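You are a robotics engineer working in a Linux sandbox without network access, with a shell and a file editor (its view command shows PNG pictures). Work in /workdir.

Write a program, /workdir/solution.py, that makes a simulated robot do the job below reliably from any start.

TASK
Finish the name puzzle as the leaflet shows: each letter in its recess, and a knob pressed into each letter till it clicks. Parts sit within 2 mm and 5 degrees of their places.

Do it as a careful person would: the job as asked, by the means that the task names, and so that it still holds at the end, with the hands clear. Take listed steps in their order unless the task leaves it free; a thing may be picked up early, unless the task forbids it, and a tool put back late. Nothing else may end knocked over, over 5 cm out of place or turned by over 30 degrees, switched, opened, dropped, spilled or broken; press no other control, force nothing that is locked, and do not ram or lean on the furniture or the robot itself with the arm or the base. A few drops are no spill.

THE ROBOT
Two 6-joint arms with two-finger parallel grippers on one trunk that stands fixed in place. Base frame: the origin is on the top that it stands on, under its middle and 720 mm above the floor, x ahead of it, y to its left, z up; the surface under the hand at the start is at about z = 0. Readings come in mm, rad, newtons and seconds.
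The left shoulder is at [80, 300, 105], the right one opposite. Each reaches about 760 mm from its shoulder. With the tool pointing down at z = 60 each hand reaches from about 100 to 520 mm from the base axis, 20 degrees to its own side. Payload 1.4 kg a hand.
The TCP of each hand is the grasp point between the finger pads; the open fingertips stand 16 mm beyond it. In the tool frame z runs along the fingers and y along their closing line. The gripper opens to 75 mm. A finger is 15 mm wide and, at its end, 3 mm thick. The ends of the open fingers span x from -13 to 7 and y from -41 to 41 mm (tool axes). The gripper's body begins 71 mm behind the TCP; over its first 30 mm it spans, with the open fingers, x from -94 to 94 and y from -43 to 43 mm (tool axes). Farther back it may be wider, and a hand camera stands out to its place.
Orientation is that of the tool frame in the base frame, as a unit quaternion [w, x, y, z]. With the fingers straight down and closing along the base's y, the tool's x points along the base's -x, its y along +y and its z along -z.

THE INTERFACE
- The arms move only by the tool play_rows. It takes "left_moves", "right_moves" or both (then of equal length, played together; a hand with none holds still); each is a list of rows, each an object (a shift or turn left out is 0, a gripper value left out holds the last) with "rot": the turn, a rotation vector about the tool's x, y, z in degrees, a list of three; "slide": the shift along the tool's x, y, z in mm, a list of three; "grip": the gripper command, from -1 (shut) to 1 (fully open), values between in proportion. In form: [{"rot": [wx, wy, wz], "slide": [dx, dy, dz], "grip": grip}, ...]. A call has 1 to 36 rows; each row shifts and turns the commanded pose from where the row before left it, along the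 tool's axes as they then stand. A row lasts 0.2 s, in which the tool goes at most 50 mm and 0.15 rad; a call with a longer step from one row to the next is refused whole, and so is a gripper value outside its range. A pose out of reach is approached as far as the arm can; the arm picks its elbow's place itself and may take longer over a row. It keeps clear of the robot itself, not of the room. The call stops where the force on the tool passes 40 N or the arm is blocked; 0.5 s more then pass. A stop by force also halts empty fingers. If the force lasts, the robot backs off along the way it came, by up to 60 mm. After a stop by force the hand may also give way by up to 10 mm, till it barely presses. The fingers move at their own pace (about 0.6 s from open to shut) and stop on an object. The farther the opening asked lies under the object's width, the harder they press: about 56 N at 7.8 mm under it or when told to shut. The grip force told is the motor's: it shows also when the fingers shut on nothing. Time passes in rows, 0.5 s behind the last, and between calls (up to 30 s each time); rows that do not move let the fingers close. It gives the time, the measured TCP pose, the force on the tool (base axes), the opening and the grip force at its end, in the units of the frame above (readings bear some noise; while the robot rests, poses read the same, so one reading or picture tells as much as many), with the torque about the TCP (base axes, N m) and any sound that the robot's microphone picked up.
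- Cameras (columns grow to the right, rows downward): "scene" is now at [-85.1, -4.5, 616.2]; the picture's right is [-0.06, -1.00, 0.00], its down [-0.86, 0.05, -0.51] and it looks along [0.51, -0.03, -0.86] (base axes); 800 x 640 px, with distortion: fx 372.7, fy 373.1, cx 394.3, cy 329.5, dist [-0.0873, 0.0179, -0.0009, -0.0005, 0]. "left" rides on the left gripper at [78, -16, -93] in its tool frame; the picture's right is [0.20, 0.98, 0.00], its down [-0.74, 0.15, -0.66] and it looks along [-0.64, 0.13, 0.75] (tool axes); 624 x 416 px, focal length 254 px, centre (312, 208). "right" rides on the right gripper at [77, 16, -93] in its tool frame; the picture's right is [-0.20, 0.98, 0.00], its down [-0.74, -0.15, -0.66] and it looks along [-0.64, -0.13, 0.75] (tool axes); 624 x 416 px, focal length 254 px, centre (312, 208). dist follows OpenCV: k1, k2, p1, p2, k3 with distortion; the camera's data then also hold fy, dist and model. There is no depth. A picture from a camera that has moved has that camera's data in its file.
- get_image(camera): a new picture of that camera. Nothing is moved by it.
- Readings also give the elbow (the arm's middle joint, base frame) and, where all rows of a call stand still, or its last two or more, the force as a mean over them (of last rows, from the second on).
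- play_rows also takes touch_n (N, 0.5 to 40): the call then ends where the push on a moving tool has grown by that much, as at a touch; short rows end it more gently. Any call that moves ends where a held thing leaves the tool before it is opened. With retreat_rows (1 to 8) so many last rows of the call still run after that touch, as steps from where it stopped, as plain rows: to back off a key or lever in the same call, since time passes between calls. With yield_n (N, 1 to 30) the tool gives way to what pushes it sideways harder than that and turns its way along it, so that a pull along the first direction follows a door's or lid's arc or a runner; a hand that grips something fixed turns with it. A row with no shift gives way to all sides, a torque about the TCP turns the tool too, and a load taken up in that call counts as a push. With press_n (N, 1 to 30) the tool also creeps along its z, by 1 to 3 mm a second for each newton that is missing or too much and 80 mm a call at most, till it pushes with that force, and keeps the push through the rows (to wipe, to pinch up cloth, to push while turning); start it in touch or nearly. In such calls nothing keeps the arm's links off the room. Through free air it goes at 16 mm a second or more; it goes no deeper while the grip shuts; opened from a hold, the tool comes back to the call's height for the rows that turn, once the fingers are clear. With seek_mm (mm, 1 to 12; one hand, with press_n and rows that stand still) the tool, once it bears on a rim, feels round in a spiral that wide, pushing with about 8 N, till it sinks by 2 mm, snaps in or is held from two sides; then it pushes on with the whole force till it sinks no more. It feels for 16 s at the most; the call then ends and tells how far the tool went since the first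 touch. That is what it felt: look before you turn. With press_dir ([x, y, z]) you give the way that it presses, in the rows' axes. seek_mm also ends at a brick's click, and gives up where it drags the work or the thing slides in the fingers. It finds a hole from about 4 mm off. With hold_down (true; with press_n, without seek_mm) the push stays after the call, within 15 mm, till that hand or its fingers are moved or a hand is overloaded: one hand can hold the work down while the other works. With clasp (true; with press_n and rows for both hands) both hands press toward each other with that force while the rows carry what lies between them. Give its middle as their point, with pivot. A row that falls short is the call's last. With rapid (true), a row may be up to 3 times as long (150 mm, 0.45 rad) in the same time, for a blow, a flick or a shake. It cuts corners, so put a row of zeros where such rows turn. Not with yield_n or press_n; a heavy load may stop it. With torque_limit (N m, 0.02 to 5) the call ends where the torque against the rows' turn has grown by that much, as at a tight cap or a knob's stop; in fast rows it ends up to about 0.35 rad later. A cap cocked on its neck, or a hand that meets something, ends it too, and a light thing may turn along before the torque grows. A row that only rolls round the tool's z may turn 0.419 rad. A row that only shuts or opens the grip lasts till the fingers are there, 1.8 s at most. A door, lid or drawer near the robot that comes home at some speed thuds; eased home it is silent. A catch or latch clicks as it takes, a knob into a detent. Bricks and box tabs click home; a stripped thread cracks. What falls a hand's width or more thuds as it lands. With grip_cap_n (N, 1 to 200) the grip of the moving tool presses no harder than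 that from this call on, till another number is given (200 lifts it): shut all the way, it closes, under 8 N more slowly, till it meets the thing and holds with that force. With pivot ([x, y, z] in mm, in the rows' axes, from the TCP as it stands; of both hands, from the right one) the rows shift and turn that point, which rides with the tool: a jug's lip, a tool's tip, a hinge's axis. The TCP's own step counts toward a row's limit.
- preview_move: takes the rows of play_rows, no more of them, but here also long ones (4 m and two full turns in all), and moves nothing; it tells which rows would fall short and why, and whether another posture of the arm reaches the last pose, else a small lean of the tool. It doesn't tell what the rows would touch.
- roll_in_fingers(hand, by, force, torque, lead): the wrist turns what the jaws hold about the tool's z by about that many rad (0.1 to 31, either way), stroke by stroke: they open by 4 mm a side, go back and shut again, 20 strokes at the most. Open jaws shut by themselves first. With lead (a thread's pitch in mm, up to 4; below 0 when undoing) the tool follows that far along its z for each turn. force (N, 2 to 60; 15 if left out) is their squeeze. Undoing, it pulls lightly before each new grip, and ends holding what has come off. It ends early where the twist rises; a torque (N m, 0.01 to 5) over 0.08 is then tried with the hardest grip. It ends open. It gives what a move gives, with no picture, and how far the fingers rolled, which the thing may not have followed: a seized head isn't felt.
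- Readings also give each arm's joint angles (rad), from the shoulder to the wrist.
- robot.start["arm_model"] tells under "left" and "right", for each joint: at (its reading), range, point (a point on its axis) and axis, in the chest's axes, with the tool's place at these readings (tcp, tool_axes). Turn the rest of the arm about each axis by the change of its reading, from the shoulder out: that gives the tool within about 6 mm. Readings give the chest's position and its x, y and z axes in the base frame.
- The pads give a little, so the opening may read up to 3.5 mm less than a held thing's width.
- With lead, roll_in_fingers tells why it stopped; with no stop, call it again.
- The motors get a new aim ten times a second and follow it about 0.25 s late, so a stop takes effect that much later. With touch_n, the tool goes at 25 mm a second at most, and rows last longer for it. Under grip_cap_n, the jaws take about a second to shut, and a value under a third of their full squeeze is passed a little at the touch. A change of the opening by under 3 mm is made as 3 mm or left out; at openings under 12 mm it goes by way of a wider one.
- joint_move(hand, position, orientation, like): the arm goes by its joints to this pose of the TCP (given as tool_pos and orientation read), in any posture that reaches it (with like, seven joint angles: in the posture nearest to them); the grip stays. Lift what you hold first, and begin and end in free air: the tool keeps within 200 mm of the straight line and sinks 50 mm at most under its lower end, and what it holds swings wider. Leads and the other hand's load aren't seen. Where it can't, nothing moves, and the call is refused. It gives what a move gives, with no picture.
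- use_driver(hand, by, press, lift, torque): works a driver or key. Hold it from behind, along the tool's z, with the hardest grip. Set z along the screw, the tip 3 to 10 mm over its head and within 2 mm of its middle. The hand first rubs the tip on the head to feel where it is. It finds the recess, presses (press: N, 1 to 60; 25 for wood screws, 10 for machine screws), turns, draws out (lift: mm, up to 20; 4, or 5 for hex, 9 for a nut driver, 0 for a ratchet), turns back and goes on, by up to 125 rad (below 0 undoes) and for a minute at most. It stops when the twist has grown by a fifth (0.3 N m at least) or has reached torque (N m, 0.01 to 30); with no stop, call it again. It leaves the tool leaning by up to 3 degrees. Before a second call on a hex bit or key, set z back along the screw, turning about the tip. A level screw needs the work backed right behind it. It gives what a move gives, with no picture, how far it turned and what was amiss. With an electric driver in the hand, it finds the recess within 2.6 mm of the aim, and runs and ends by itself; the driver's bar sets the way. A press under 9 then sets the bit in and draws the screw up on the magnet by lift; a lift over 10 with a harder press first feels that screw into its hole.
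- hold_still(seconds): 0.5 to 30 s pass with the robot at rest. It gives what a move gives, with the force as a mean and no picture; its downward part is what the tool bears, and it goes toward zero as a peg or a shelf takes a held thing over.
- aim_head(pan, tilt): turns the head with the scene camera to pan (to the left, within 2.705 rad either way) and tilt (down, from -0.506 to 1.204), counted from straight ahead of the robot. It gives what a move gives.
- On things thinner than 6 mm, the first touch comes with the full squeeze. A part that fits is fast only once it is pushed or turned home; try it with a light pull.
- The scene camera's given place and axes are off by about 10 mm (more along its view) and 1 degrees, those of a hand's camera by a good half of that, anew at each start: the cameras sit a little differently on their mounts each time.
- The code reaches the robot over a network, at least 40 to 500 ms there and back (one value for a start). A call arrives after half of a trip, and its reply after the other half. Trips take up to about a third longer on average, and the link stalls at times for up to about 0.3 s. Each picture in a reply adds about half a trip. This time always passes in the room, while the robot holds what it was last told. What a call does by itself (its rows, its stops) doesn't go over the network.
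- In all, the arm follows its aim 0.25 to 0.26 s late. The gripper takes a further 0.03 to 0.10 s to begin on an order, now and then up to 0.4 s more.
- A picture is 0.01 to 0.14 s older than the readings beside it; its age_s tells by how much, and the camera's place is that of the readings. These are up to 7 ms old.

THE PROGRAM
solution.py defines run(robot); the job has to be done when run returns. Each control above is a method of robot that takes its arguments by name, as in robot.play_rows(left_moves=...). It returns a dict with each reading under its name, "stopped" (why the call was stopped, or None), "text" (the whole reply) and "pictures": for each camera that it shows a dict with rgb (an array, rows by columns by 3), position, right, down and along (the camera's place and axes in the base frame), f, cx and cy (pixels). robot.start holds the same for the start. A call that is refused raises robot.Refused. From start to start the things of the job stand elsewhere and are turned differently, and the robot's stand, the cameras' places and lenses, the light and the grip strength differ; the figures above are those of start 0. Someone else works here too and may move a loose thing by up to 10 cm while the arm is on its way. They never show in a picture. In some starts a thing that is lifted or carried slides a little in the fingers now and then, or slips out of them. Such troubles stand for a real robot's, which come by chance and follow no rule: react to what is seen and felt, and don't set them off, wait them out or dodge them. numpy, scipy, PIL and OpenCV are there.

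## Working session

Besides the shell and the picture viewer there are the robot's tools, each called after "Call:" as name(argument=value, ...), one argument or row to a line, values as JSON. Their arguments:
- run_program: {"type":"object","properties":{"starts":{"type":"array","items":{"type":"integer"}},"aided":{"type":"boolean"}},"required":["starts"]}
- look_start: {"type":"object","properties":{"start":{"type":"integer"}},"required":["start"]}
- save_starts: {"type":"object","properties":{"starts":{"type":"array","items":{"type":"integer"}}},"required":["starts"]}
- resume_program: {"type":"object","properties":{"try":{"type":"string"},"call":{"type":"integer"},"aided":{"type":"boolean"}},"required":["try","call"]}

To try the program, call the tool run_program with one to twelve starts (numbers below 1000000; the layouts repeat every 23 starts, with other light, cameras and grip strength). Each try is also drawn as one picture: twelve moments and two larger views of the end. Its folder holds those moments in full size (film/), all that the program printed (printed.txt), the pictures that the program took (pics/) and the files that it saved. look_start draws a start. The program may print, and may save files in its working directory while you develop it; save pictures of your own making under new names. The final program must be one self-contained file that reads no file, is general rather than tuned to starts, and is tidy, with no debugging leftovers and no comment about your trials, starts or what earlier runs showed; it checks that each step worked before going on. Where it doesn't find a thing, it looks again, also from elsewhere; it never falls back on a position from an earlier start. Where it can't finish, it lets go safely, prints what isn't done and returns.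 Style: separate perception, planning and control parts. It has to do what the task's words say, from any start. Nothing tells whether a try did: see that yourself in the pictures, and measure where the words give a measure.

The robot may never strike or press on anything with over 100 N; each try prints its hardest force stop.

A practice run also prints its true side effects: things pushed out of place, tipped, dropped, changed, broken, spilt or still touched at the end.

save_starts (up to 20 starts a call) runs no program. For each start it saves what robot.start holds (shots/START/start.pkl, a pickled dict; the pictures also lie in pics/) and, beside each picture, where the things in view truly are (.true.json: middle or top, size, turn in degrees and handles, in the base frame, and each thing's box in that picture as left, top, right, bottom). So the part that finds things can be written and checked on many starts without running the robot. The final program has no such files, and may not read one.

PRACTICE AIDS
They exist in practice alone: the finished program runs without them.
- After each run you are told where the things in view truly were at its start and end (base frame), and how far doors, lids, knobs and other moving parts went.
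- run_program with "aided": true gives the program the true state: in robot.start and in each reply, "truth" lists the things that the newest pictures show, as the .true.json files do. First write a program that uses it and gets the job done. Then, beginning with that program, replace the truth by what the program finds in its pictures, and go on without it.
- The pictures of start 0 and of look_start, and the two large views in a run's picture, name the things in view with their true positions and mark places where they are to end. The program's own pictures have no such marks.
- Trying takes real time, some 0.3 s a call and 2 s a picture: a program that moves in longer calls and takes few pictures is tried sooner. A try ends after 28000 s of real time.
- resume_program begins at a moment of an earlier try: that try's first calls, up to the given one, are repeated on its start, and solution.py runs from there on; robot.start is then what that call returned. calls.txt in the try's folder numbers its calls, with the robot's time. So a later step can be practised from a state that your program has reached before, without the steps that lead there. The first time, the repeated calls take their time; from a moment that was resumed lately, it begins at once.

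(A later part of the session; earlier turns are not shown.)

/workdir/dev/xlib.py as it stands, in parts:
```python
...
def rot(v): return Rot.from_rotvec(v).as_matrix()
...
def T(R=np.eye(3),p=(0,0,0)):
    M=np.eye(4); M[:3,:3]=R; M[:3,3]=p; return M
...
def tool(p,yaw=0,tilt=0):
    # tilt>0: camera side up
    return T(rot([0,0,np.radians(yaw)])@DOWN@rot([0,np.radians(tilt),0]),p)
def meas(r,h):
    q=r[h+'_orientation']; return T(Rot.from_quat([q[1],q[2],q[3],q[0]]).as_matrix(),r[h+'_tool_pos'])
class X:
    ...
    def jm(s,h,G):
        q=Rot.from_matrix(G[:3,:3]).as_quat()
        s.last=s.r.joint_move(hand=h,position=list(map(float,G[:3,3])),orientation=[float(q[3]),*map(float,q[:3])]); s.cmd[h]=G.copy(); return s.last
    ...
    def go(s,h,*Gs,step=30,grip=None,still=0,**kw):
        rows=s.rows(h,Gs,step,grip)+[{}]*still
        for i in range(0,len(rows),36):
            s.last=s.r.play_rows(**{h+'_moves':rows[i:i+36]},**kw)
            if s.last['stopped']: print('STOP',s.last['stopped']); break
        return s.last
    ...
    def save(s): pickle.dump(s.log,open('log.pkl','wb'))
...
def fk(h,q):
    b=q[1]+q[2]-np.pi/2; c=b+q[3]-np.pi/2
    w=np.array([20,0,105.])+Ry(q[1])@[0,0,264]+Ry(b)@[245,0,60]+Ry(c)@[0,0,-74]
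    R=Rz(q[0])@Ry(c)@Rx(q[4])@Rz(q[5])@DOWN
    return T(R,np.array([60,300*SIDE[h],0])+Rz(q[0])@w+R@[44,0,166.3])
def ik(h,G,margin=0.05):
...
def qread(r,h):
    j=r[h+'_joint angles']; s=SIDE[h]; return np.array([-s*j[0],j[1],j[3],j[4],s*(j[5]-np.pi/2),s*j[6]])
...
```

```bash
cd /workdir; cat > dev/e4.py <<'E'
def run(robot):
    x=X(robot); rs=np.random.RandomState(0); h='right'
    for P,yaw in (([280,-150,80],0),([260,0,70],70)):
        G0=tool(P,yaw); x.jm(h,G0); b=np.array([4.5,11,10,9,8,7.])*1e-3
        for k in range(10):
            sc=(4,2,1)[k%3]
            G=T(rot(rs.randn(3)*0.004*sc),rs.randn(3)*sc)@np.eye(4); G=meas(x.last,h)@G; qt=ik(h,G)
            qc=ik(h,x.cmd[h],-1); o=f'{k} {np.linalg.norm(G[:3,3]-meas(x.last,h)[:3,3]):.1f}:'
            for it in range(4):
                q=qread(x.last,h); e=qt-q; act=np.abs(e)>np.array([1.2,1.5,1.5,2,2,3])*1e-3
                if not act.any(): break
                new=np.where(act,qt+np.sign(e)*b,qc)
                x.go(h,*[fk(h,qc+(new-qc)*t) for t in (.5,.8,1)]); qc=new
                q2=qread(x.last,h); lag=(qc-q2)*np.sign(e); moved=(q2-q)*np.sign(e)>0.0015
                b=np.where(act,np.where(moved,.5*b+.5*lag,b+0.002),b)
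                o+=f' [{np.linalg.norm(G[:3,3]-meas(x.last,h)[:3,3]):.1f}] {((q2-qt)*1000).round().astype(int)}'
            print(o,(b*1000).round())
    # slow ramps: lag per joint
    x.jm(h,tool([280,-150,90],0)); q0=ik(h,x.cmd[h])
    for d in (1,-1):
      for i in range(14):
        qc=ik(h,x.cmd[h])+d*0.003*np.array([1,1,-1,1,1,1]); x.go(h,fk(h,qc)); print(((qread(x.last,h)-q0)*1000).round().astype(int),((qc-qread(x.last,h))*1000).round().astype(int))
E
cat dev/xlib.py dev/e4.py > solution.py
cat > dev/f1.py <<'E'
from vis0 import *
L={l['tag']:l for l in pickle.load(open('runs/007_start24/log.pkl','rb'))}
o=[]
for t in ('open1','open0','open-0.65','open-1'):
    im=L[t]['pic']['rgb'][130:290,190:430]; print(t,L[t]['read']['right_gripper_width'])
    o.append(cv2.resize((255*(im/255.)**0.6).astype('u1'),None,fx=3,fy=3,interpolation=cv2.INTER_CUBIC))
Image.fromarray(np.vstack([np.hstack(o[:2]),np.hstack(o[2:])])).save('dev/m1.png')
E
python3 dev/f1.py
```

```text
open1 74.9
open0 38.2
open-0.65 13.0
open-1 0.0
```

Call:
run_program(
  starts=[24],
)

```text
start 24: the program ran to its end; ended at 122 s after 110 calls; force stops 0; side effects: none; picture: runs/009_start24/film.png
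truly, at the start (base frame, mm): puzzle letter middle [335.0, -305.0, 14.0], turned -12.0 degrees; puzzle letter middle [289.0, -478.0, 12.0], turned -33.0 degrees; puzzle letter middle [177.0, 257.0, 14.0], turned -145.0 degrees; puzzle letter middle [198.0, -395.0, 14.0], turned 47.0 degrees; puzzle letter middle [376.0, 191.0, 14.0], turned -93.0 degrees; puzzle knob middle [391.0, 340.0, 12.0], turned -44.0 degrees; puzzle knob middle [239.0, 159.0, 12.0], turned 124.0 degrees; puzzle knob middle [303.0, 264.0, 12.0], turned 87.0 degrees; puzzle knob middle [371.0, -122.0, 12.0], turned -63.0 degrees; puzzle knob middle [188.0, -280.0, 12.0], turned 170.0 degrees; name puzzle base middle [295.0, -50.0, 12.0], turned -90.0 degrees; project board middle [275.0, -50.0, 8.0], turned -90.0 degrees; leaflet middle [528.0, -99.0, 273.0], turned -94.0 degrees; yellow t-shirt middle [140.0, 540.0, 32.0], its own corners (two of the hem, then the upper outer ends) [[144.0, 461.0, 1.0], [141.0, 533.0, 1.0], [244.0, 579.0, 1.0], [65.0, 479.0, 1.0]], the middle of its top edge [165.0, 634.0, 2.0], 21% lying open; filled resin mould middle [700.0, 230.0, 146.0], turned 90.0 degrees; dish of teal paint middle [710.0, 340.0, 148.0], turned 90.0 degrees
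truly, at the end (base frame, mm): puzzle letter middle [335.0, -305.0, 14.0], turned -12.0 degrees; puzzle letter middle [289.0, -478.0, 12.0], turned -33.0 degrees; puzzle letter middle [177.0, 257.0, 14.0], turned -145.0 degrees; puzzle letter middle [198.0, -395.0, 14.0], turned 47.0 degrees; puzzle letter middle [376.0, 191.0, 14.0], turned -93.0 degrees; puzzle knob middle [391.0, 340.0, 12.0], turned -44.0 degrees; puzzle knob middle [239.0, 159.0, 12.0], turned 124.0 degrees; puzzle knob middle [303.0, 264.0, 12.0], turned 87.0 degrees; puzzle knob middle [371.0, -122.0, 12.0], turned -63.0 degrees; puzzle knob middle [188.0, -280.0, 12.0], turned 170.0 degrees; name puzzle base middle [295.0, -50.0, 12.0], turned -90.0 degrees; project board middle [275.0, -50.0, 8.0], turned -90.0 degrees; leaflet middle [528.0, -99.0, 273.0], turned -94.0 degrees; yellow t-shirt middle [140.0, 540.0, 32.0], its own corners (two of the hem, then the upper outer ends) [[144.0, 461.0, 1.0], [141.0, 533.0, 1.0], [244.0, 579.0, 1.0], [65.0, 479.0, 1.0]], the middle of its top edge [165.0, 634.0, 2.0], 21% lying open; filled resin mould middle [700.0, 230.0, 146.0], turned 90.0 degrees; dish of teal paint middle [710.0, 340.0, 148.0], turned 90.0 degrees
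.3] [-2  2  2 -4  7  1] [ 3. 15.  9.  8. 10.  6.]
2 1.2: [0.8] [ 0  0  4  0 -1  1] [1.1] [ 0  0 -3  0 -3  1] [0.5] [ 0 -1  4 -3  0  1] [0.7] [ 0 -3  4 -1  0  1] [ 3. 15.  7.  9.  9.  6.]
3 7.4: [2.6] [ 1 -5 -3 -4  2  0] [1.2] [ 1 -2  1  1  6  5] [4.0] [-1  7  2  6  4  2] [1.8] [-3  5 -5  3 -3 -2] [ 2. 13.  4. 12.  9.  7.]
4 3.0: [2.3] [ 0 -4  6  4  2  3] [1.7] [ 4  5 -2  0  0  0] [1.4] [ 0  3 -1 -1 -3 -2] [1.1] [-2  2  1 -3  2 -2] [ 2. 16.  9. 10.  9.  9.]
5 1.3: [2.3] [ 0  0  2  8  3 -1] [1.3] [ 0 -2  0  3 -3 -1] [2.0] [ 2  7 -2  0  1 -4] [1.3] [0 5 0 0 3 5] [ 2. 15.  8.  7.  7.  7.]
6 9.4: [1.7] [-4 -4  9 -6  1  2] [1.1] [-2  0  1 -4  2  2] [0.9] [ 1  8 -8 10 -1 -1] [2.7] [-2  1  6 -3 -1 -1] [ 3. 17. 10.  6.  7.  8.]
7 4.2: [0.8] [ 3 -2  4 -6 -4 -3] [1.2] [-4  0  4 -6  7  4] [2.3] [-1  5  2 -1  3 -1] [2.0] [-3  0 -4  8 -2 -3] [ 5. 16.  9. 11.  6.  9.]
8 2.3: [1.8] [ 2 -3  3 -4  2 -5] [1.1] [-2  0  1  1 -3  0] [3.1] [ 2  9  1  3 -1  2] [1.1] [-2  4  0  1  0  2] [ 1. 18.  8.  9.  6.  6.]
9 4.5: [2.5] [ 1  9 -4  2 -1  0] [2.6] [-1  7  0 -1  1  0] [0.9] [-1 -1  5 -8  1  0] [1.5] [-1 -3 -2  4  1  0] [ 1. 17.  5.  6.  7.  6.]
[  3  18 -12  11   2   6] [  0 -15   9  -8   1  -3]
[  7  18 -12  11   2   6] [ -1 -12   6  -5   4   0]
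[  7  19 -12  11   4   7] [  2 -10   3  -2   5   2]
[  8  19 -12  12   4   7] [ 4 -7  0  0  8  5]
[ 12  18 -12  11   7  13] [ 3 -3 -3  4  8  2]
[ 12  19 -14  14  12  13] [ 6 -1 -4  4  6  5]
[ 14  19 -14  14  16  18] [ 7  2 -7  7  5  3]
[ 21  19 -17  18  16  18] [ 3  5 -7  6  8  6]
[ 24  19 -17  18  16  18] [  3   8 -10   9  11   9]
[ 26  25 -22  25  19  25] [ 4  5 -8  5 11  5]
[ 31  26 -26  26  21  27] [ 2  7 -7  7 12  6]
[ 31  30 -28  26  32  35] [ 5  6 -8 10  4  1]
[ 33  30 -29  28  32  34] [  6   9 -10  11   7   5]
[ 36  37 -36  33  33  39] [ 6  5 -6  9  9  3]
[ 35  37 -36  31  33  39] [ 4  2 -3  8  6  0]
[ 35  37 -36  31  33  39] [ 1 -1  0  5  3 -3]
[ 33  37 -36  30  32  37] [ 0 -4  3  3  1 -4]
[ 31  37 -36  30  32  37] [-1 -7  6  0 -2 -7]
[ 31  35 -35  28  32  30] [-4 -8  8 -1 -5 -3]
[ 28  35 -31  28  32  30] [ -4 -11   7  -4  -8  -6]
[ 28  32 -29  28  28  21] [ -7 -11   8  -7  -7   0]
[ 26  33 -28  26  28  23] [ -8 -15  10  -8 -10  -5]
[ 19  32 -28  26  25  21] [ -4 -17  13 -11 -10  -6]
[ 17  25 -22  21  18  16] [ -5 -13  10  -9  -6  -4]
[ 17  25 -19  19  18  16] [ -8 -16  10 -10  -9  -7]
[ 12  23 -19  19  14  13] [ -6 -17  13 -13  -8  -7]
[10 16 -8 12  7  7] [ -7 -13   5  -9  -4  -4]
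[ 3 14 -7 11  7  7] [ -3 -14   7 -11  -7  -7]
```

```bash
cd /workdir; d=$(ls -d runs/*/ | tail -1); head -20 $d/printed.txt | tr -s ' '
```

```text
0 12.3: [0.8] [ 3 0 -2 0 -6 -2] [0.7] [-1 2 -2 1 -3 -4] [0.2] [-1 2 0 0 1 1] [1.2] [-2 2 2 1 1 0] [ 3. 15. 11. 9. 6. 5.]
1 3.0: [2.0] [-1 0 6 0 3 3] [3.4] [ 0 12 2 0 0 1] [1.3] [ 0 3 -3 -1 -4 1] [1.7] [ 0 -9 4 -3 0 1] [ 5. 12. 5. 9. 7. 7.]
2 1.5: [1.8] [-1 2 4 -1 -2 -2] [1.1] [ 2 -3 3 2 -2 -6] [1.2] [-3 -1 1 0 -3 -1] [0.6] [2 2 1 0 0 3] [ 3. 10. 10. 9. 6. 6.]
3 5.3: [1.0] [-2 4 -2 0 1 -1] [1.4] [ 1 -6 2 0 -3 3] [0.7] [ 1 3 0 1 1 -4] [0.8] [ 1 3 0 3 1 -3] [ 3. 10. 8. 9. 6. 7.]
4 4.3: [1.4] [1 2 1 4 3 1] [1.2] [ 0 0 -1 -2 -3 -3] [0.8] [ 0 0 -2 2 -1 1] [0.9] [1 0 1 4 1 4] [3. 9. 8. 9. 7. 7.]
5 2.0: [1.8] [ 2 -3 7 -1 -2 -1] [0.9] [ 2 3 -1 -2 -2 1] [1.8] [ 0 1 -5 -1 0 1] [1.1] [ 2 1 2 1 0 -1] [ 5. 9. 10. 9. 7. 7.]
6 7.2: [0.9] [-2 2 1 -3 3 -1] [0.5] [ 2 0 -1 1 -1 4] [1.1] [-2 0 -1 1 -3 1] [0.9] [ 2 0 -1 1 1 -4] [ 1. 8. 10. 10. 7. 8.]
7 3.1: [1.7] [ 1 2 1 4 -2 -2] [1.1] [ 0 1 3 -3 5 6] [0.5] [ 3 1 0 4 -4 -9] [1.9] [ 0 1 -6 -1 1 -1] [ 2. 9. 10. 6. 4. 5.]
8 1.3: [0.6] [ 4 2 -1 0 -6 -3] [1.4] [ 0 -1 4 -2 -2 -3] [0.3] [ 0 -1 1 -2 -1 -3] [ 4. 10. 11. 6. 9. 7.]
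9 3.2: [2.3] [ 4 1 -4 -4 1 -3] [1.2] [-2 -2 8 -5 3 0] [1.8] [ 0 -1 6 -2 -1 4] [1.2] [ 5 1 3 -2 -3 -3] [ 5. 13. 11. 13. 8. 7.]
0 7.1: [1.1] [ 3 -3 3 -6 0 0] [0.5] [-1 4 -4 4 0 2] [1.0] [ 3 3 -2 1 2 3] [1.4] [-1 3 3 -1 0 0] [ 0. 14. 9. 11. 8. 7.]
1 1.5: [1.3] [ 4 0 2 1 -2 1] [1.1] [ 2 0 2 1 -2 1] [0.9] [ 2 5 -4 3 -2 1] [1.3] [-2 2 2 -4 7 1] [ 3. 15. 9. 8. 10. 6.]
2 1.2: [0.8] [ 0 0 4 0 -1 1] [1.1] [ 0 0 -3 0 -3 1] [0.5] [ 0 -1 4 -3 0 1] [0.7] [ 0 -3 4 -1 0 1] [ 3. 15. 7. 9. 9. 6.]
3 7.4: [2.6] [ 1 -5 -3 -4 2 0] [1.2] [ 1 -2 1 1 6 5] [4.0] [-1 7 2 6 4 2] [1.8] [-3 5 -5 3 -3 -2] [ 2. 13. 4. 12. 9. 7.]
4 3.0: [2.3] [ 0 -4 6 4 2 3] [1.7] [ 4 5 -2 0 0 0] [1.4] [ 0 3 -1 -1 -3 -2] [1.1] [-2 2 1 -3 2 -2] [ 2. 16. 9. 10. 9. 9.]
5 1.3: [2.3] [ 0 0 2 8 3 -1] [1.3] [ 0 -2 0 3 -3 -1] [2.0] [ 2 7 -2 0 1 -4] [1.3] [0 5 0 0 3 5] [ 2. 15. 8. 7. 7. 7.]
6 9.4: [1.7] [-4 -4 9 -6 1 2] [1.1] [-2 0 1 -4 2 2] [0.9] [ 1 8 -8 10 -1 -1] [2.7] [-2 1 6 -3 -1 -1] [ 3. 17. 10. 6. 7. 8.]
7 4.2: [0.8] [ 3 -2 4 -6 -4 -3] [1.2] [-4 0 4 -6 7 4] [2.3] [-1 5 2 -1 3 -1] [2.0] [-3 0 -4 8 -2 -3] [ 5. 16. 9. 11. 6. 9.]
8 2.3: [1.8] [ 2 -3 3 -4 2 -5] [1.1] [-2 0 1 1 -3 0] [3.1] [ 2 9 1 3 -1 2] [1.1] [-2 4 0 1 0 2] [ 1. 18. 8. 9. 6. 6.]
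9 4.5: [2.5] [ 1 9 -4 2 -1 0] [2.6] [-1 7 0 -1 1 0] [0.9] [-1 -1 5 -8 1 0] [1.5] [-1 -3 -2 4 1 0] [ 1. 17. 5. 6. 7. 6.]
```

View /workdir/dev/m1.png

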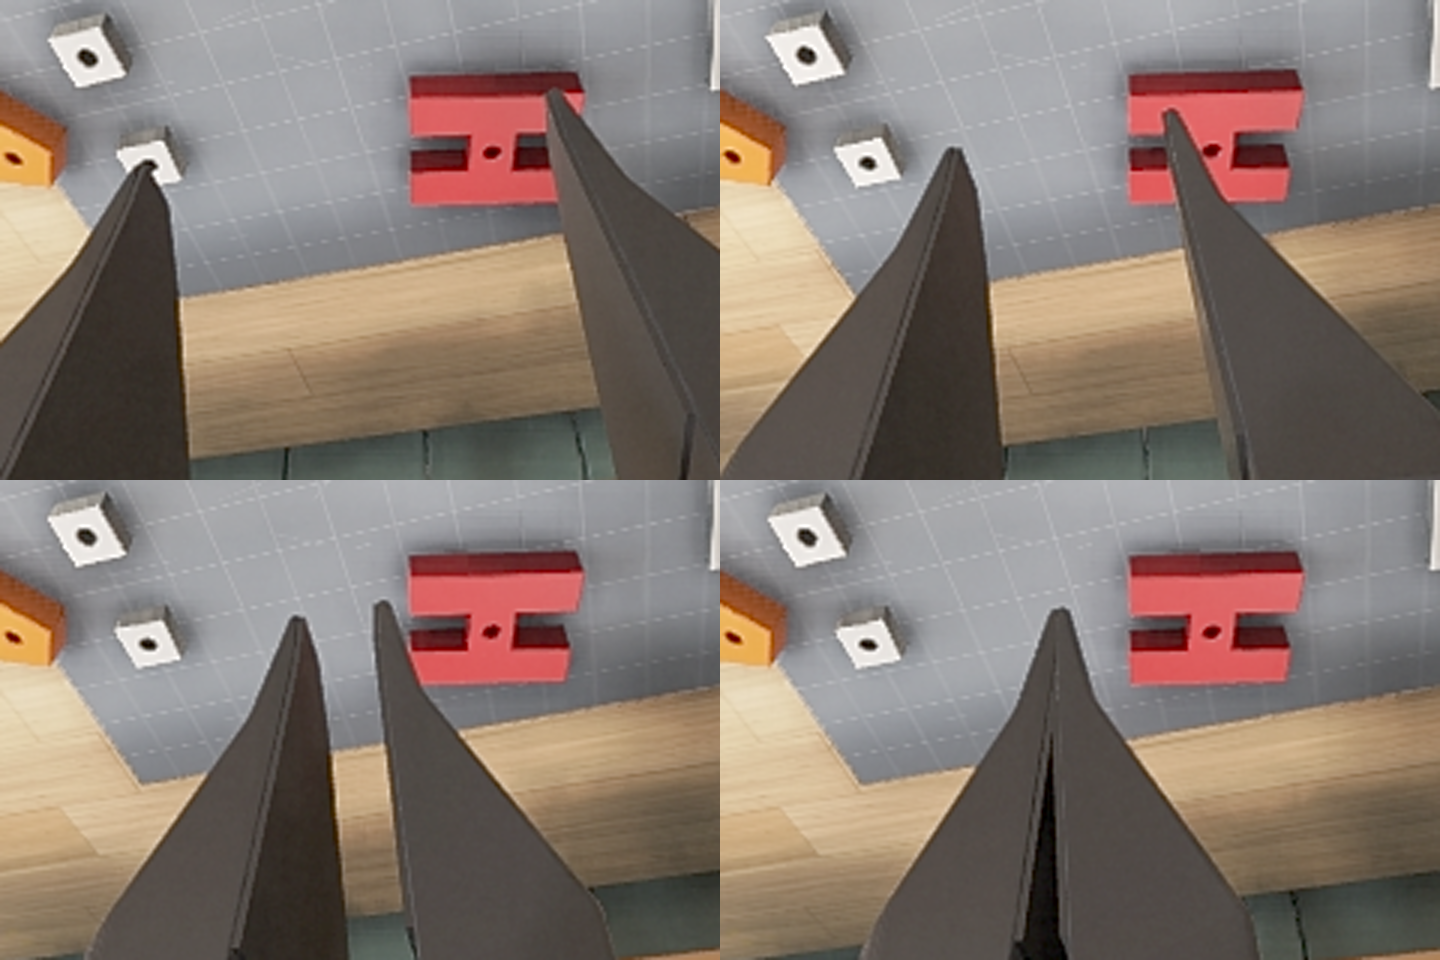

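```bash
cd /workdir; ls; ls dev runs; cat dev/xlib.py
```

```text
dev
pics
runs
shots
solution.py
start0
dev:
b1.py
b2.py
basefits.pkl
c1.py
dump.py
e1.py
e2.py
e3.py
e4.py
f1.py
kin.py
lst.py
m1.png
mont.py
vis0.py
xlib.py

runs:
002_start1
004_start0
005_start11
006_start11
007_start24
008_start24
009_start24
import numpy as np, pickle, time
from scipy.spatial.transform import Rotation as Rot
np.set_printoptions(precision=2,suppress=True,linewidth=160)
def rot(v): return Rot.from_rotvec(v).as_matrix()
def rv(R): return Rot.from_matrix(R).as_rotvec()
def T(R=np.eye(3),p=(0,0,0)):
    M=np.eye(4); M[:3,:3]=R; M[:3,3]=p; return M
inv=np.linalg.inv
DOWN=np.diag([-1.,1,-1])
def tool(p,yaw=0,tilt=0):
    # tilt>0: camera side up
    return T(rot([0,0,np.radians(yaw)])@DOWN@rot([0,np.radians(tilt),0]),p)
def meas(r,h):
    q=r[h+'_orientation']; return T(Rot.from_quat([q[1],q[2],q[3],q[0]]).as_matrix(),r[h+'_tool_pos'])
class X:
    def __init__(s,robot):
        s.r=robot; s.last=robot.start; s.cmd={h:meas(robot.start,h) for h in ('left','right')}; s.log=[]
    def jm(s,h,G):
        q=Rot.from_matrix(G[:3,:3]).as_quat()
        s.last=s.r.joint_move(hand=h,position=list(map(float,G[:3,3])),orientation=[float(q[3]),*map(float,q[:3])]); s.cmd[h]=G.copy(); return s.last
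    def rows(s,h,Gs,step=30,grip=None):
        rows=[]
        for G in Gs:
            A=s.cmd[h]; w=rv(A[:3,:3].T@G[:3,:3]); d=G[:3,3]-A[:3,3]
            n=max(1,int(np.ceil(max(np.linalg.norm(d)/step,np.linalg.norm(w)/0.12))))
            P=A
            for i in range(1,n+1):
                N=T(A[:3,:3]@rot(w*i/n),A[:3,3]+d*i/n); D=inv(P)@N; P=N
                rows.append({'slide':D[:3,3].tolist(),'rot':np.degrees(rv(D[:3,:3])).tolist()})
            s.cmd[h]=G.copy()
        if grip is not None: rows[0]['grip']=grip
        return rows
    def go(s,h,*Gs,step=30,grip=None,still=0,**kw):
        rows=s.rows(h,Gs,step,grip)+[{}]*still
        for i in range(0,len(rows),36):
            s.last=s.r.play_rows(**{h+'_moves':rows[i:i+36]},**kw)
            if s.last['stopped']: print('STOP',s.last['stopped']); break
        return s.last
    def err(s,h):
        M=meas(s.last,h); G=s.cmd[h]
        return np.r_[M[:3,3]-G[:3,3],np.degrees(rv(M[:3,:3]@G[:3,:3].T))]
    def pic(s,c,tag):
        r=s.r.get_image(camera=c)
        s.log.append(dict(tag=tag,cam=c,pic=r['pictures'][c],read={k:v for k,v in s.last.items() if k not in('pictures','text')},cmd={h:s.cmd[h].copy() for h in s.cmd},truth=r.get('truth')))
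        return r['pictures'][c]
    def save(s): pickle.dump(s.log,open('log.pkl','wb'))
SIDE={'left':1.,'right':-1.}
def Rx(a): c,s=np.cos(a),np.sin(a); return np.array([[1,0,0],[0,c,-s],[0,s,c]])
def Ry(a): c,s=np.cos(a),np.sin(a); return np.array([[c,0,s],[0,1,0],[-s,0,c]])
def Rz(a): c,s=np.cos(a),np.sin(a); return np.array([[c,-s,0],[s,c,0],[0,0,1]])
LO=np.array([-2.5,-1.536,0.035,-1.536,-1.536,-2.059]); HI=np.array([2.5,2.059,3.054,1.536,1.536,2.059])
def fk(h,q):
    b=q[1]+q[2]-np.pi/2; c=b+q[3]-np.pi/2
    w=np.array([20,0,105.])+Ry(q[1])@[0,0,264]+Ry(b)@[245,0,60]+Ry(c)@[0,0,-74]
    R=Rz(q[0])@Ry(c)@Rx(q[4])@Rz(q[5])@DOWN
    return T(R,np.array([60,300*SIDE[h],0])+Rz(q[0])@w+R@[44,0,166.3])
def ik(h,G,margin=0.05):
    R=G[:3,:3]; w=G[:3,3]-R@[44,0,166.3]-[60,300*SIDE[h],0]
    psi=np.arctan2(w[1],w[0]); M=Rz(-psi)@R@DOWN
    d=-np.arcsin(M[1,2]); c=np.arctan2(M[0,2],M[2,2]); e=np.arctan2(M[1,0],M[1,1])
    r=np.hypot(w[0],w[1])-20+74*np.sin(c); z=w[2]-105+74*np.cos(c); L=np.hypot(245,60); D=np.hypot(r,z)
    k=(264**2+D*D-L*L)/(2*264*D)
    if abs(k)>1: return None
    a=np.arctan2(r,z)-np.arccos(k)
    b=np.arctan2(60,245)-np.arctan2(z-264*np.cos(a),r-264*np.sin(a))
    q=np.array([psi,a,b-a+np.pi/2,c-b+np.pi/2,d,e])
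    return q if np.all(q>LO+margin) and np.all(q<HI-margin) else None
def qread(r,h):
    j=r[h+'_joint angles']; s=SIDE[h]; return np.array([-s*j[0],j[1],j[3],j[4],s*(j[5]-np.pi/2),s*j[6]])
def jpath(h,A,B):
    qa,qb=ik(h,A,-1),ik(h,B)
    n=int(np.ceil(max(np.abs(qb-qa).sum()/0.15,np.linalg.norm(A[:3,3]-B[:3,3])/28,1)))
    return [fk(h,qa+(qb-qa)*i/n) for i in range(1,n+1)]
def high(h,G,z):
    for zz in np.arange(z,G[2,3],-5):
        B=G.copy(); B[2,3]=zz
        if ik(h,B) is not None: return B
    return G
def travel(x,h,G,up=100,**kw):
    if ik(h,G) is None: print('UNREACHABLE',G[:3,3]); return None
    A=high(h,x.cmd[h],up); B=high(h,G,up)
    r=x.go(h,A,*jpath(h,A,B),G,still=2,**kw)
    for k in r:
        if 'reach' in k: print(k,r[k])
    return r
def proj(pic,P):
    P=np.asarray(P,float); d=P-pic['position']; x=d@pic['right']/(d@pic['along']); y=d@pic['down']/(d@pic['along'])
    if 'dist' in pic:
        k1,k2,p1,p2,k3=pic['dist']; r2=x*x+y*y; g=1+k1*r2+k2*r2*r2
        x,y=x*g+2*p1*x*y+p2*(r2+2*x*x),y*g+p1*(r2+2*y*y)+2*p2*x*y
    return pic['cx']+pic['f']*x,pic['cy']+pic.get('fy',pic['f'])*y
def hand_balls(h,w):
    b=[]
    for s in (-1,1):
        for x,z,t in ((0,13,3),(2,0,5),(-12,3,4),(0,-20,8),(-24,-10,5),(-42,-27,6),(-65,-44,7),(-88,-56,8),(-3,-40,10),(-4,-58,12),(-45,-58,12)):
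            b.append((x,s*(w/2+t),z,t))
        for x in (0,-44,-86): b.append((x,s*35,-79,10))
    b+=[(-44,0,z,32) for z in (-105,-135,-166)]+[(-78,0,-100,16),(84,-16*SIDE[h],-102,21),(45,-8*SIDE[h],-112,8),(15,0,-116,8)]
    return np.array(b,float)
def balls(h,q,w=75):
    b=q[1]+q[2]-np.pi/2; c=b+q[3]-np.pi/2; o=np.array([60,300*SIDE[h],0]); Z=Rz(q[0])
    e=np.array([20,0,105.])+Ry(q[1])@[0,0,264]; j=e+Ry(b)@[245,0,60]; W=j+Ry(c)@[0,0,-74]
    arm=[(j,42),(W+Ry(c)@[52,0,0],42),(W+Ry(c)@[62,0,15],40),((e+j)/2,40),(e,55)]
    H=hand_balls(h,w); G=fk(h,q)
    return np.r_[np.c_[H[:,:3]@G[:3,:3].T+G[:3,3],H[:,3]],[np.r_[o+Z@p,r] for p,r in arm]]
def clear(h,q,floor=22):
    B=balls(h,q); x,y,z,r=B.T
    shelf=np.hypot(np.maximum(385-x,0),np.maximum(np.maximum(105-z,z-140),0))-r
    leaf=np.where(z>140,(400+(z-140)*0.72-x)*0.81-r,99)
    own=np.hypot(np.hypot(x-70,y-300*SIDE[h]),np.maximum(z-150,0))[:-2]-r[:-2]-55
    pole=np.hypot(x,y)-r-50
    return min(shelf.min(),leaf.min(),own.min(),pole.min(),(z-r-floor).min())
```

```bash
cd /workdir; cat dev/vis0.py; cat dev/c1.py; cat dev/mont.py dev/dump.py
```

```text
import sys; sys.path.insert(0,'/workdir/dev')
from xlib import *
import cv2
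from PIL import Image
from scipy.ndimage import map_coordinates, gaussian_filter1d
from scipy.optimize import least_squares
def campose(pic): return T(Rot.from_matrix(np.c_[pic['right'],pic['down'],pic['along']]).as_matrix(),pic['position'])
def ap(M,P): return np.asarray(P,float)@M[:3,:3].T+M[:3,3]
def px(Pc,f=254.1): return Pc[...,:2]/Pc[...,2:]*f+[312,208]
def vec(x): return T(rot(x[3:]),x[:3])
def unvec(M): return np.r_[M[:3,3],rv(M[:3,:3])]
SH={'H':[(-23,-28),(-8.5,-28),(-8.5,-7.25),(8.5,-7.25),(8.5,-28),(23,-28),(23,28),(8.5,28),(8.5,7.25),(-8.5,7.25),(-8.5,28),(-23,28)],
'A':[(-26,-28),(-11,-28),(-7.7,-17),(7.7,-17),(11,-28),(26,-28),(9,28),(-9,28)],
'Z':[(-22,-28),(22,-28),(22,-14.5),(-2.8,-14.5),(22,15.3),(22,28),(-22,28),(-22,14.5),(2.8,14.5),(-22,-15.3)],
'E':[(-21,-28),(21,-28),(21,-15.5),(-6.5,-15.5),(-6.5,-6.25),(15,-6.25),(15,6.25),(-6.5,6.25),(-6.5,15.5),(21,15.5),(21,28),(-21,28)],
'L':[(-20,-28),(20,-28),(20,-13.5),(-4.5,-13.5),(-4.5,28),(-20,28)]}
SH={k:np.array(v,float) for k,v in SH.items()}
CX=dict(H=-130,A=-62,Z=5,E=70,L=133)
def edges(poly):
    d=np.roll(poly,-1,0)-poly; l=np.linalg.norm(d,axis=1); t=d/l[:,None]; return t,np.c_[t[:,1],-t[:,0]],l
def grow(poly,c):
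    t,n,l=edges(poly); m=np.roll(n,1,0); return poly+c*(n+m)/(1+(n*m).sum(1))[:,None]
def profiles(img,uv,n,rng,step=0.5):
    s=np.arange(-rng,rng+1e-6,step); t=np.c_[-n[:,1],n[:,0]]
    P=uv[:,None,None,:]+s[None,:,None,None]*n[:,None,None,:]+np.array([-1,0,1.])[None,None,:,None]*t[:,None,None,:]
    v=map_coordinates(img,[P[...,1],P[...,0]],order=1,mode='nearest').mean(2)
    return s,v
def peak(s,r):
    i=np.clip(r.argmax(1),1,len(s)-2); k=np.arange(len(r)); a,b,c=r[k,i-1],r[k,i],r[k,i+1]
    return s[i]+(s[1]-s[0])*np.clip(0.5*(a-c)/np.minimum(a-2*b+c,-1e-9),-1,1),b
def dark_mask(pic):
    rgb=pic['rgb'].astype(float); m=np.zeros(rgb.shape[:2],'u1')
    return m
def base_samples(O,SH=SH,CX=CX,c=1.35,depth=4.3,ch=0.55):
    eye=inv(O)[:3,3]; out=[]
    for k,poly in SH.items():
        p=poly+[CX[k],0]; t,n,l=edges(p); rim=grow(p,c).astype('f4')
        for i in range(len(p)):
            for s in np.arange(2,l[i]-1.9,2.):
                q=p[i]+s*t[i]; top=np.r_[q+c*n[i],0]; bot=np.r_[q+(c-ch)*n[i],-depth]
                if (eye[:2]-top[:2])@n[i]>-0.05*eye[2]: continue
                hit=bot+(eye-bot)*depth/(eye[2]+depth)
                if cv2.pointPolygonTest(rim,tuple(map(float,hit[:2])),True)<0.9: continue
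                out.append((k,i,s/l[i],top,bot,np.r_[t[i],0]))
    return out
def measure_base(pic,O,rng,mask,**kw):
    S=base_samples(O,**kw); img=cv2.GaussianBlur(pic['rgb'][...,2].astype('f4'),(0,0),0.7)
    top=np.array([s[3] for s in S]);bot=np.array([s[4] for s in S]);t=np.array([s[5] for s in S])
    a=px(ap(O,top));b=px(ap(O,bot)); d=px(ap(O,top+t*.1))-a; d/=np.linalg.norm(d,axis=1)[:,None]; n=np.c_[-d[:,1],d[:,0]]
    w=((b-a)*n).sum(1); n*=np.sign(w)[:,None]; w=np.abs(w); m=a+n*w[:,None]/2
    ok=(ap(O,top)[:,2]>20)&(m[:,0]>8)&(m[:,0]<616)&(m[:,1]>8)&(m[:,1]<408)
    ok[ok]&=mask[m[ok,1].astype(int),m[ok,0].astype(int)]==0
    ww=np.maximum(w,2)[:,None]/2
    s,v1=profiles(img,m-n*ww,n,rng); s,v2=profiles(img,m+n*ww,n,rng)
    g1=-np.gradient(v1,axis=1);g2=np.gradient(v2,axis=1)
    off,st=peak(s,g1+g2); o1,s1=peak(s,g1); o2,s2=peak(s,g2)
    ok&=st>5
    return [S[i] for i in np.flatnonzero(ok)],(m+n*off[:,None])[ok],n[ok],w[ok],(m-n*ww+n*o1[:,None])[ok],(m+n*ww+n*o2[:,None])[ok]
def fit_base(pic,O,mask,ranges=(12,8,5,3,2,2),**kw):
    for rng in ranges:
        S,m,n,w,_,_=measure_base(pic,O,rng,mask,**kw); P=np.array([(s[3]+s[4])/2 for s in S])
        f=lambda x: ((px(ap(O@vec(x),P))-m)*n).sum(1)
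        r=least_squares(f,np.zeros(6),loss='cauchy',f_scale=rng/5,x_scale=[1,1,1,.01,.01,.01]); O=O@vec(r.x)
    return O,r.fun
def coarse_base(pic,B,mask):
    C=campose(pic); img=pic['rgb'][...,2].astype('f4')
    V,U=np.meshgrid(np.arange(-100,100.),np.arange(-230,230.),indexing='ij')
    uv=px(ap(inv(C)@B,np.dstack([U,V,0*U]))).astype('f4')
    R=np.log(cv2.remap(img,uv[...,0],uv[...,1],cv2.INTER_LINEAR,borderMode=cv2.BORDER_REPLICATE)+20)
    R=cv2.morphologyEx(R,cv2.MORPH_BLACKHAT,np.ones((9,9)))*(cv2.remap(mask,uv[...,0],uv[...,1],cv2.INTER_NEAREST,borderValue=1)==0)
    R=cv2.GaussianBlur(np.minimum(R,0.8),(0,0),2)
    P=np.array([(s[3]+s[4])/2 for s in base_samples(inv(C)@B)]); best=(0,)
    for yaw in np.arange(-8,8.1,1.5):
      for sc in (0.92,0.96,1,1.04,1.08):
        Q=P@Rz(np.radians(yaw)).T*sc; t=np.zeros((110,360),'f4'); t[np.clip((Q[:,1]+55).astype(int),0,109),np.clip((Q[:,0]+180).astype(int),0,359)]=1
        r=cv2.matchTemplate(R,t,cv2.TM_CCORR); _,v,_,loc=cv2.minMaxLoc(r)
        if v>best[0]: best=(v,yaw,sc,loc)
    v,yaw,sc,loc=best; G=B@T(Rz(np.radians(yaw)),[loc[0]+180-230,loc[1]+55-100,0]); O=inv(C)@G; O[:3,3]/=sc
    return O
def finger_mask(pics):
    st=np.max([cv2.GaussianBlur(p['rgb'].astype('f4').max(2),(0,0),1) for p in pics],0); m=(st<105).astype('u1'); m[300:]=1
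    return cv2.dilate(m,np.ones((9,9)))
from vis0 import *
res=pickle.load(open('dev/basefits.pkl','rb'))
B=T(Rz(-np.pi/2),[295,-50,18])
def frames(h,q):
    b=q[1]+q[2]-np.pi/2; c=b+q[3]-np.pi/2; o=np.array([60,300*SIDE[h],0]); Z=Rz(q[0])
    s=np.array([20,0,105.]); e=s+Ry(q[1])@[0,0,264]; j=e+Ry(b)@[245,0,60]; W=j+Ry(c)@[0,0,-74]
    G=fk(h,q)
    return np.array([o]+[o+Z@p for p in (s,e,j,W,W)]),np.array([[0,0,1],Z[:,1],Z[:,1],Z[:,1],Z@Ry(c)[:,0],-G[:3,2]]),G
def torque(h,q):
    P,A,G=frames(h,q); hand=ap(G,[-40,0,-95])
    ms=[((P[1]+P[2])/2,1.3,1),((P[2]+P[3])/2,0.9,2),((P[3]+P[4])/2,0.45,3),(P[4],0.35,4),(hand,0.7,5)]
    return np.array([sum(np.cross(p-P[i],[0,0,-9.81*m])@A[i] for p,m,k in ms if k>=i) for i in range(6)])/1000
for h in ('right','left'):
    D=[(l,O) for l,O,m in res if l['cam']==h]
    l=D[0][0]; MT=inv(meas(l['read'],h))@campose(l['pic'])
    Q=[ik(h,campose(l['pic'])@inv(MT),-1) for l,O in D]; TQ=[torque(h,q) for q in Q]
    LAG=[ik(h,l['cmd'][h],-1)-q for (l,O),q in zip(D,Q)]
    def resid(x,use):
        r=[]
        for (l,O),q,tq,lag in zip(D,Q,TQ,LAG):
            dq=x[6:12]+use[0]*x[12:18]*tq+use[1]*x[18:24]*np.tanh(tq/0.05)+use[2]*x[24:30]*(q-[0,.2,1.8,1.1,0,0])+use[3]*(x[30:36]*np.sin(q)+x[36:42]*np.cos(q))+use[4]*x[42:48]*np.tanh(lag/0.004)
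            C=fk(h,q+dq)@MT@vec(x[:6]); E=B@inv(O); a=ap(C,[0,0,150]); b=ap(E,[0,0,150])
            r.append(np.r_[a-b,np.degrees(rv(C[:3,:3]@E[:3,:3].T))*2])
        return np.array(r)
    for use in ((0,0,0,0,0),(1,0,0,0,0),(1,1,0,0,0),(1,0,1,0,0),(1,0,0,0,1),(1,1,1,0,1),(1,1,1,1,1)):
        sg=np.r_[[5]*3,[.02]*3,[.04]*6,[.02]*6,[.02]*6,[.03]*6,[.03]*12,[.02]*6]
        x=np.zeros(48)
        for it in range(3):
            r0=resid(x,use).ravel(); J=np.array([(resid(x+np.eye(48)[i]*sg[i]*.01,use).ravel()-r0)/.01 for i in range(48)]).T
            w=1/np.sqrt(1+(r0/1.0)**2) if it else np.ones(len(r0))
            x=x+sg*np.linalg.lstsq(np.r_[J*w[:,None],np.eye(48)*.5],-np.r_[r0*w,x/sg*.5],rcond=None)[0]
        R=resid(x,use); print(h,use,np.sqrt((R**2).mean(0))/[1,1,1,2,2,2])
        if use in((1,0,0,0,0),(1,1,1,0,1)): x=x.copy(); x[3:]*=180/np.pi; x=x.reshape(8,6); print(x[np.abs(x).sum(1)>1e-6])
import sys
from PIL import Image, ImageDraw
# usage: mont.py out cols scale files...
out,cols,sc=sys.argv[1],int(sys.argv[2]),float(sys.argv[3])
ims=[]
for f in sys.argv[4:]:
    box=None
    if ':' in f:
        f,b=f.split(':'); box=tuple(int(x) for x in b.split(','))
    im=Image.open(f).convert('RGB')
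    if box: im=im.crop(box)
    im=im.resize((int(im.width*sc),int(im.height*sc)),Image.BICUBIC)
    ImageDraw.Draw(im).text((3,3),f.split('/')[-1],fill=(0,255,255))
    ims.append(im)
w=max(i.width for i in ims);h=max(i.height for i in ims)
W=Image.new('RGB',(w*cols,h*((len(ims)+cols-1)//cols)))
for i,im in enumerate(ims): W.paste(im,((i%cols)*w,(i//cols)*h))
W.save(out)
import pickle,sys,os
from PIL import Image
d=sys.argv[1]; L=pickle.load(open(d+'/log.pkl','rb')); os.makedirs(d+'/v',exist_ok=True)
for l in L: Image.fromarray(l['pic']['rgb']).save(f"{d}/v/{l['tag']}.png")
print([l['tag'] for l in L])
```

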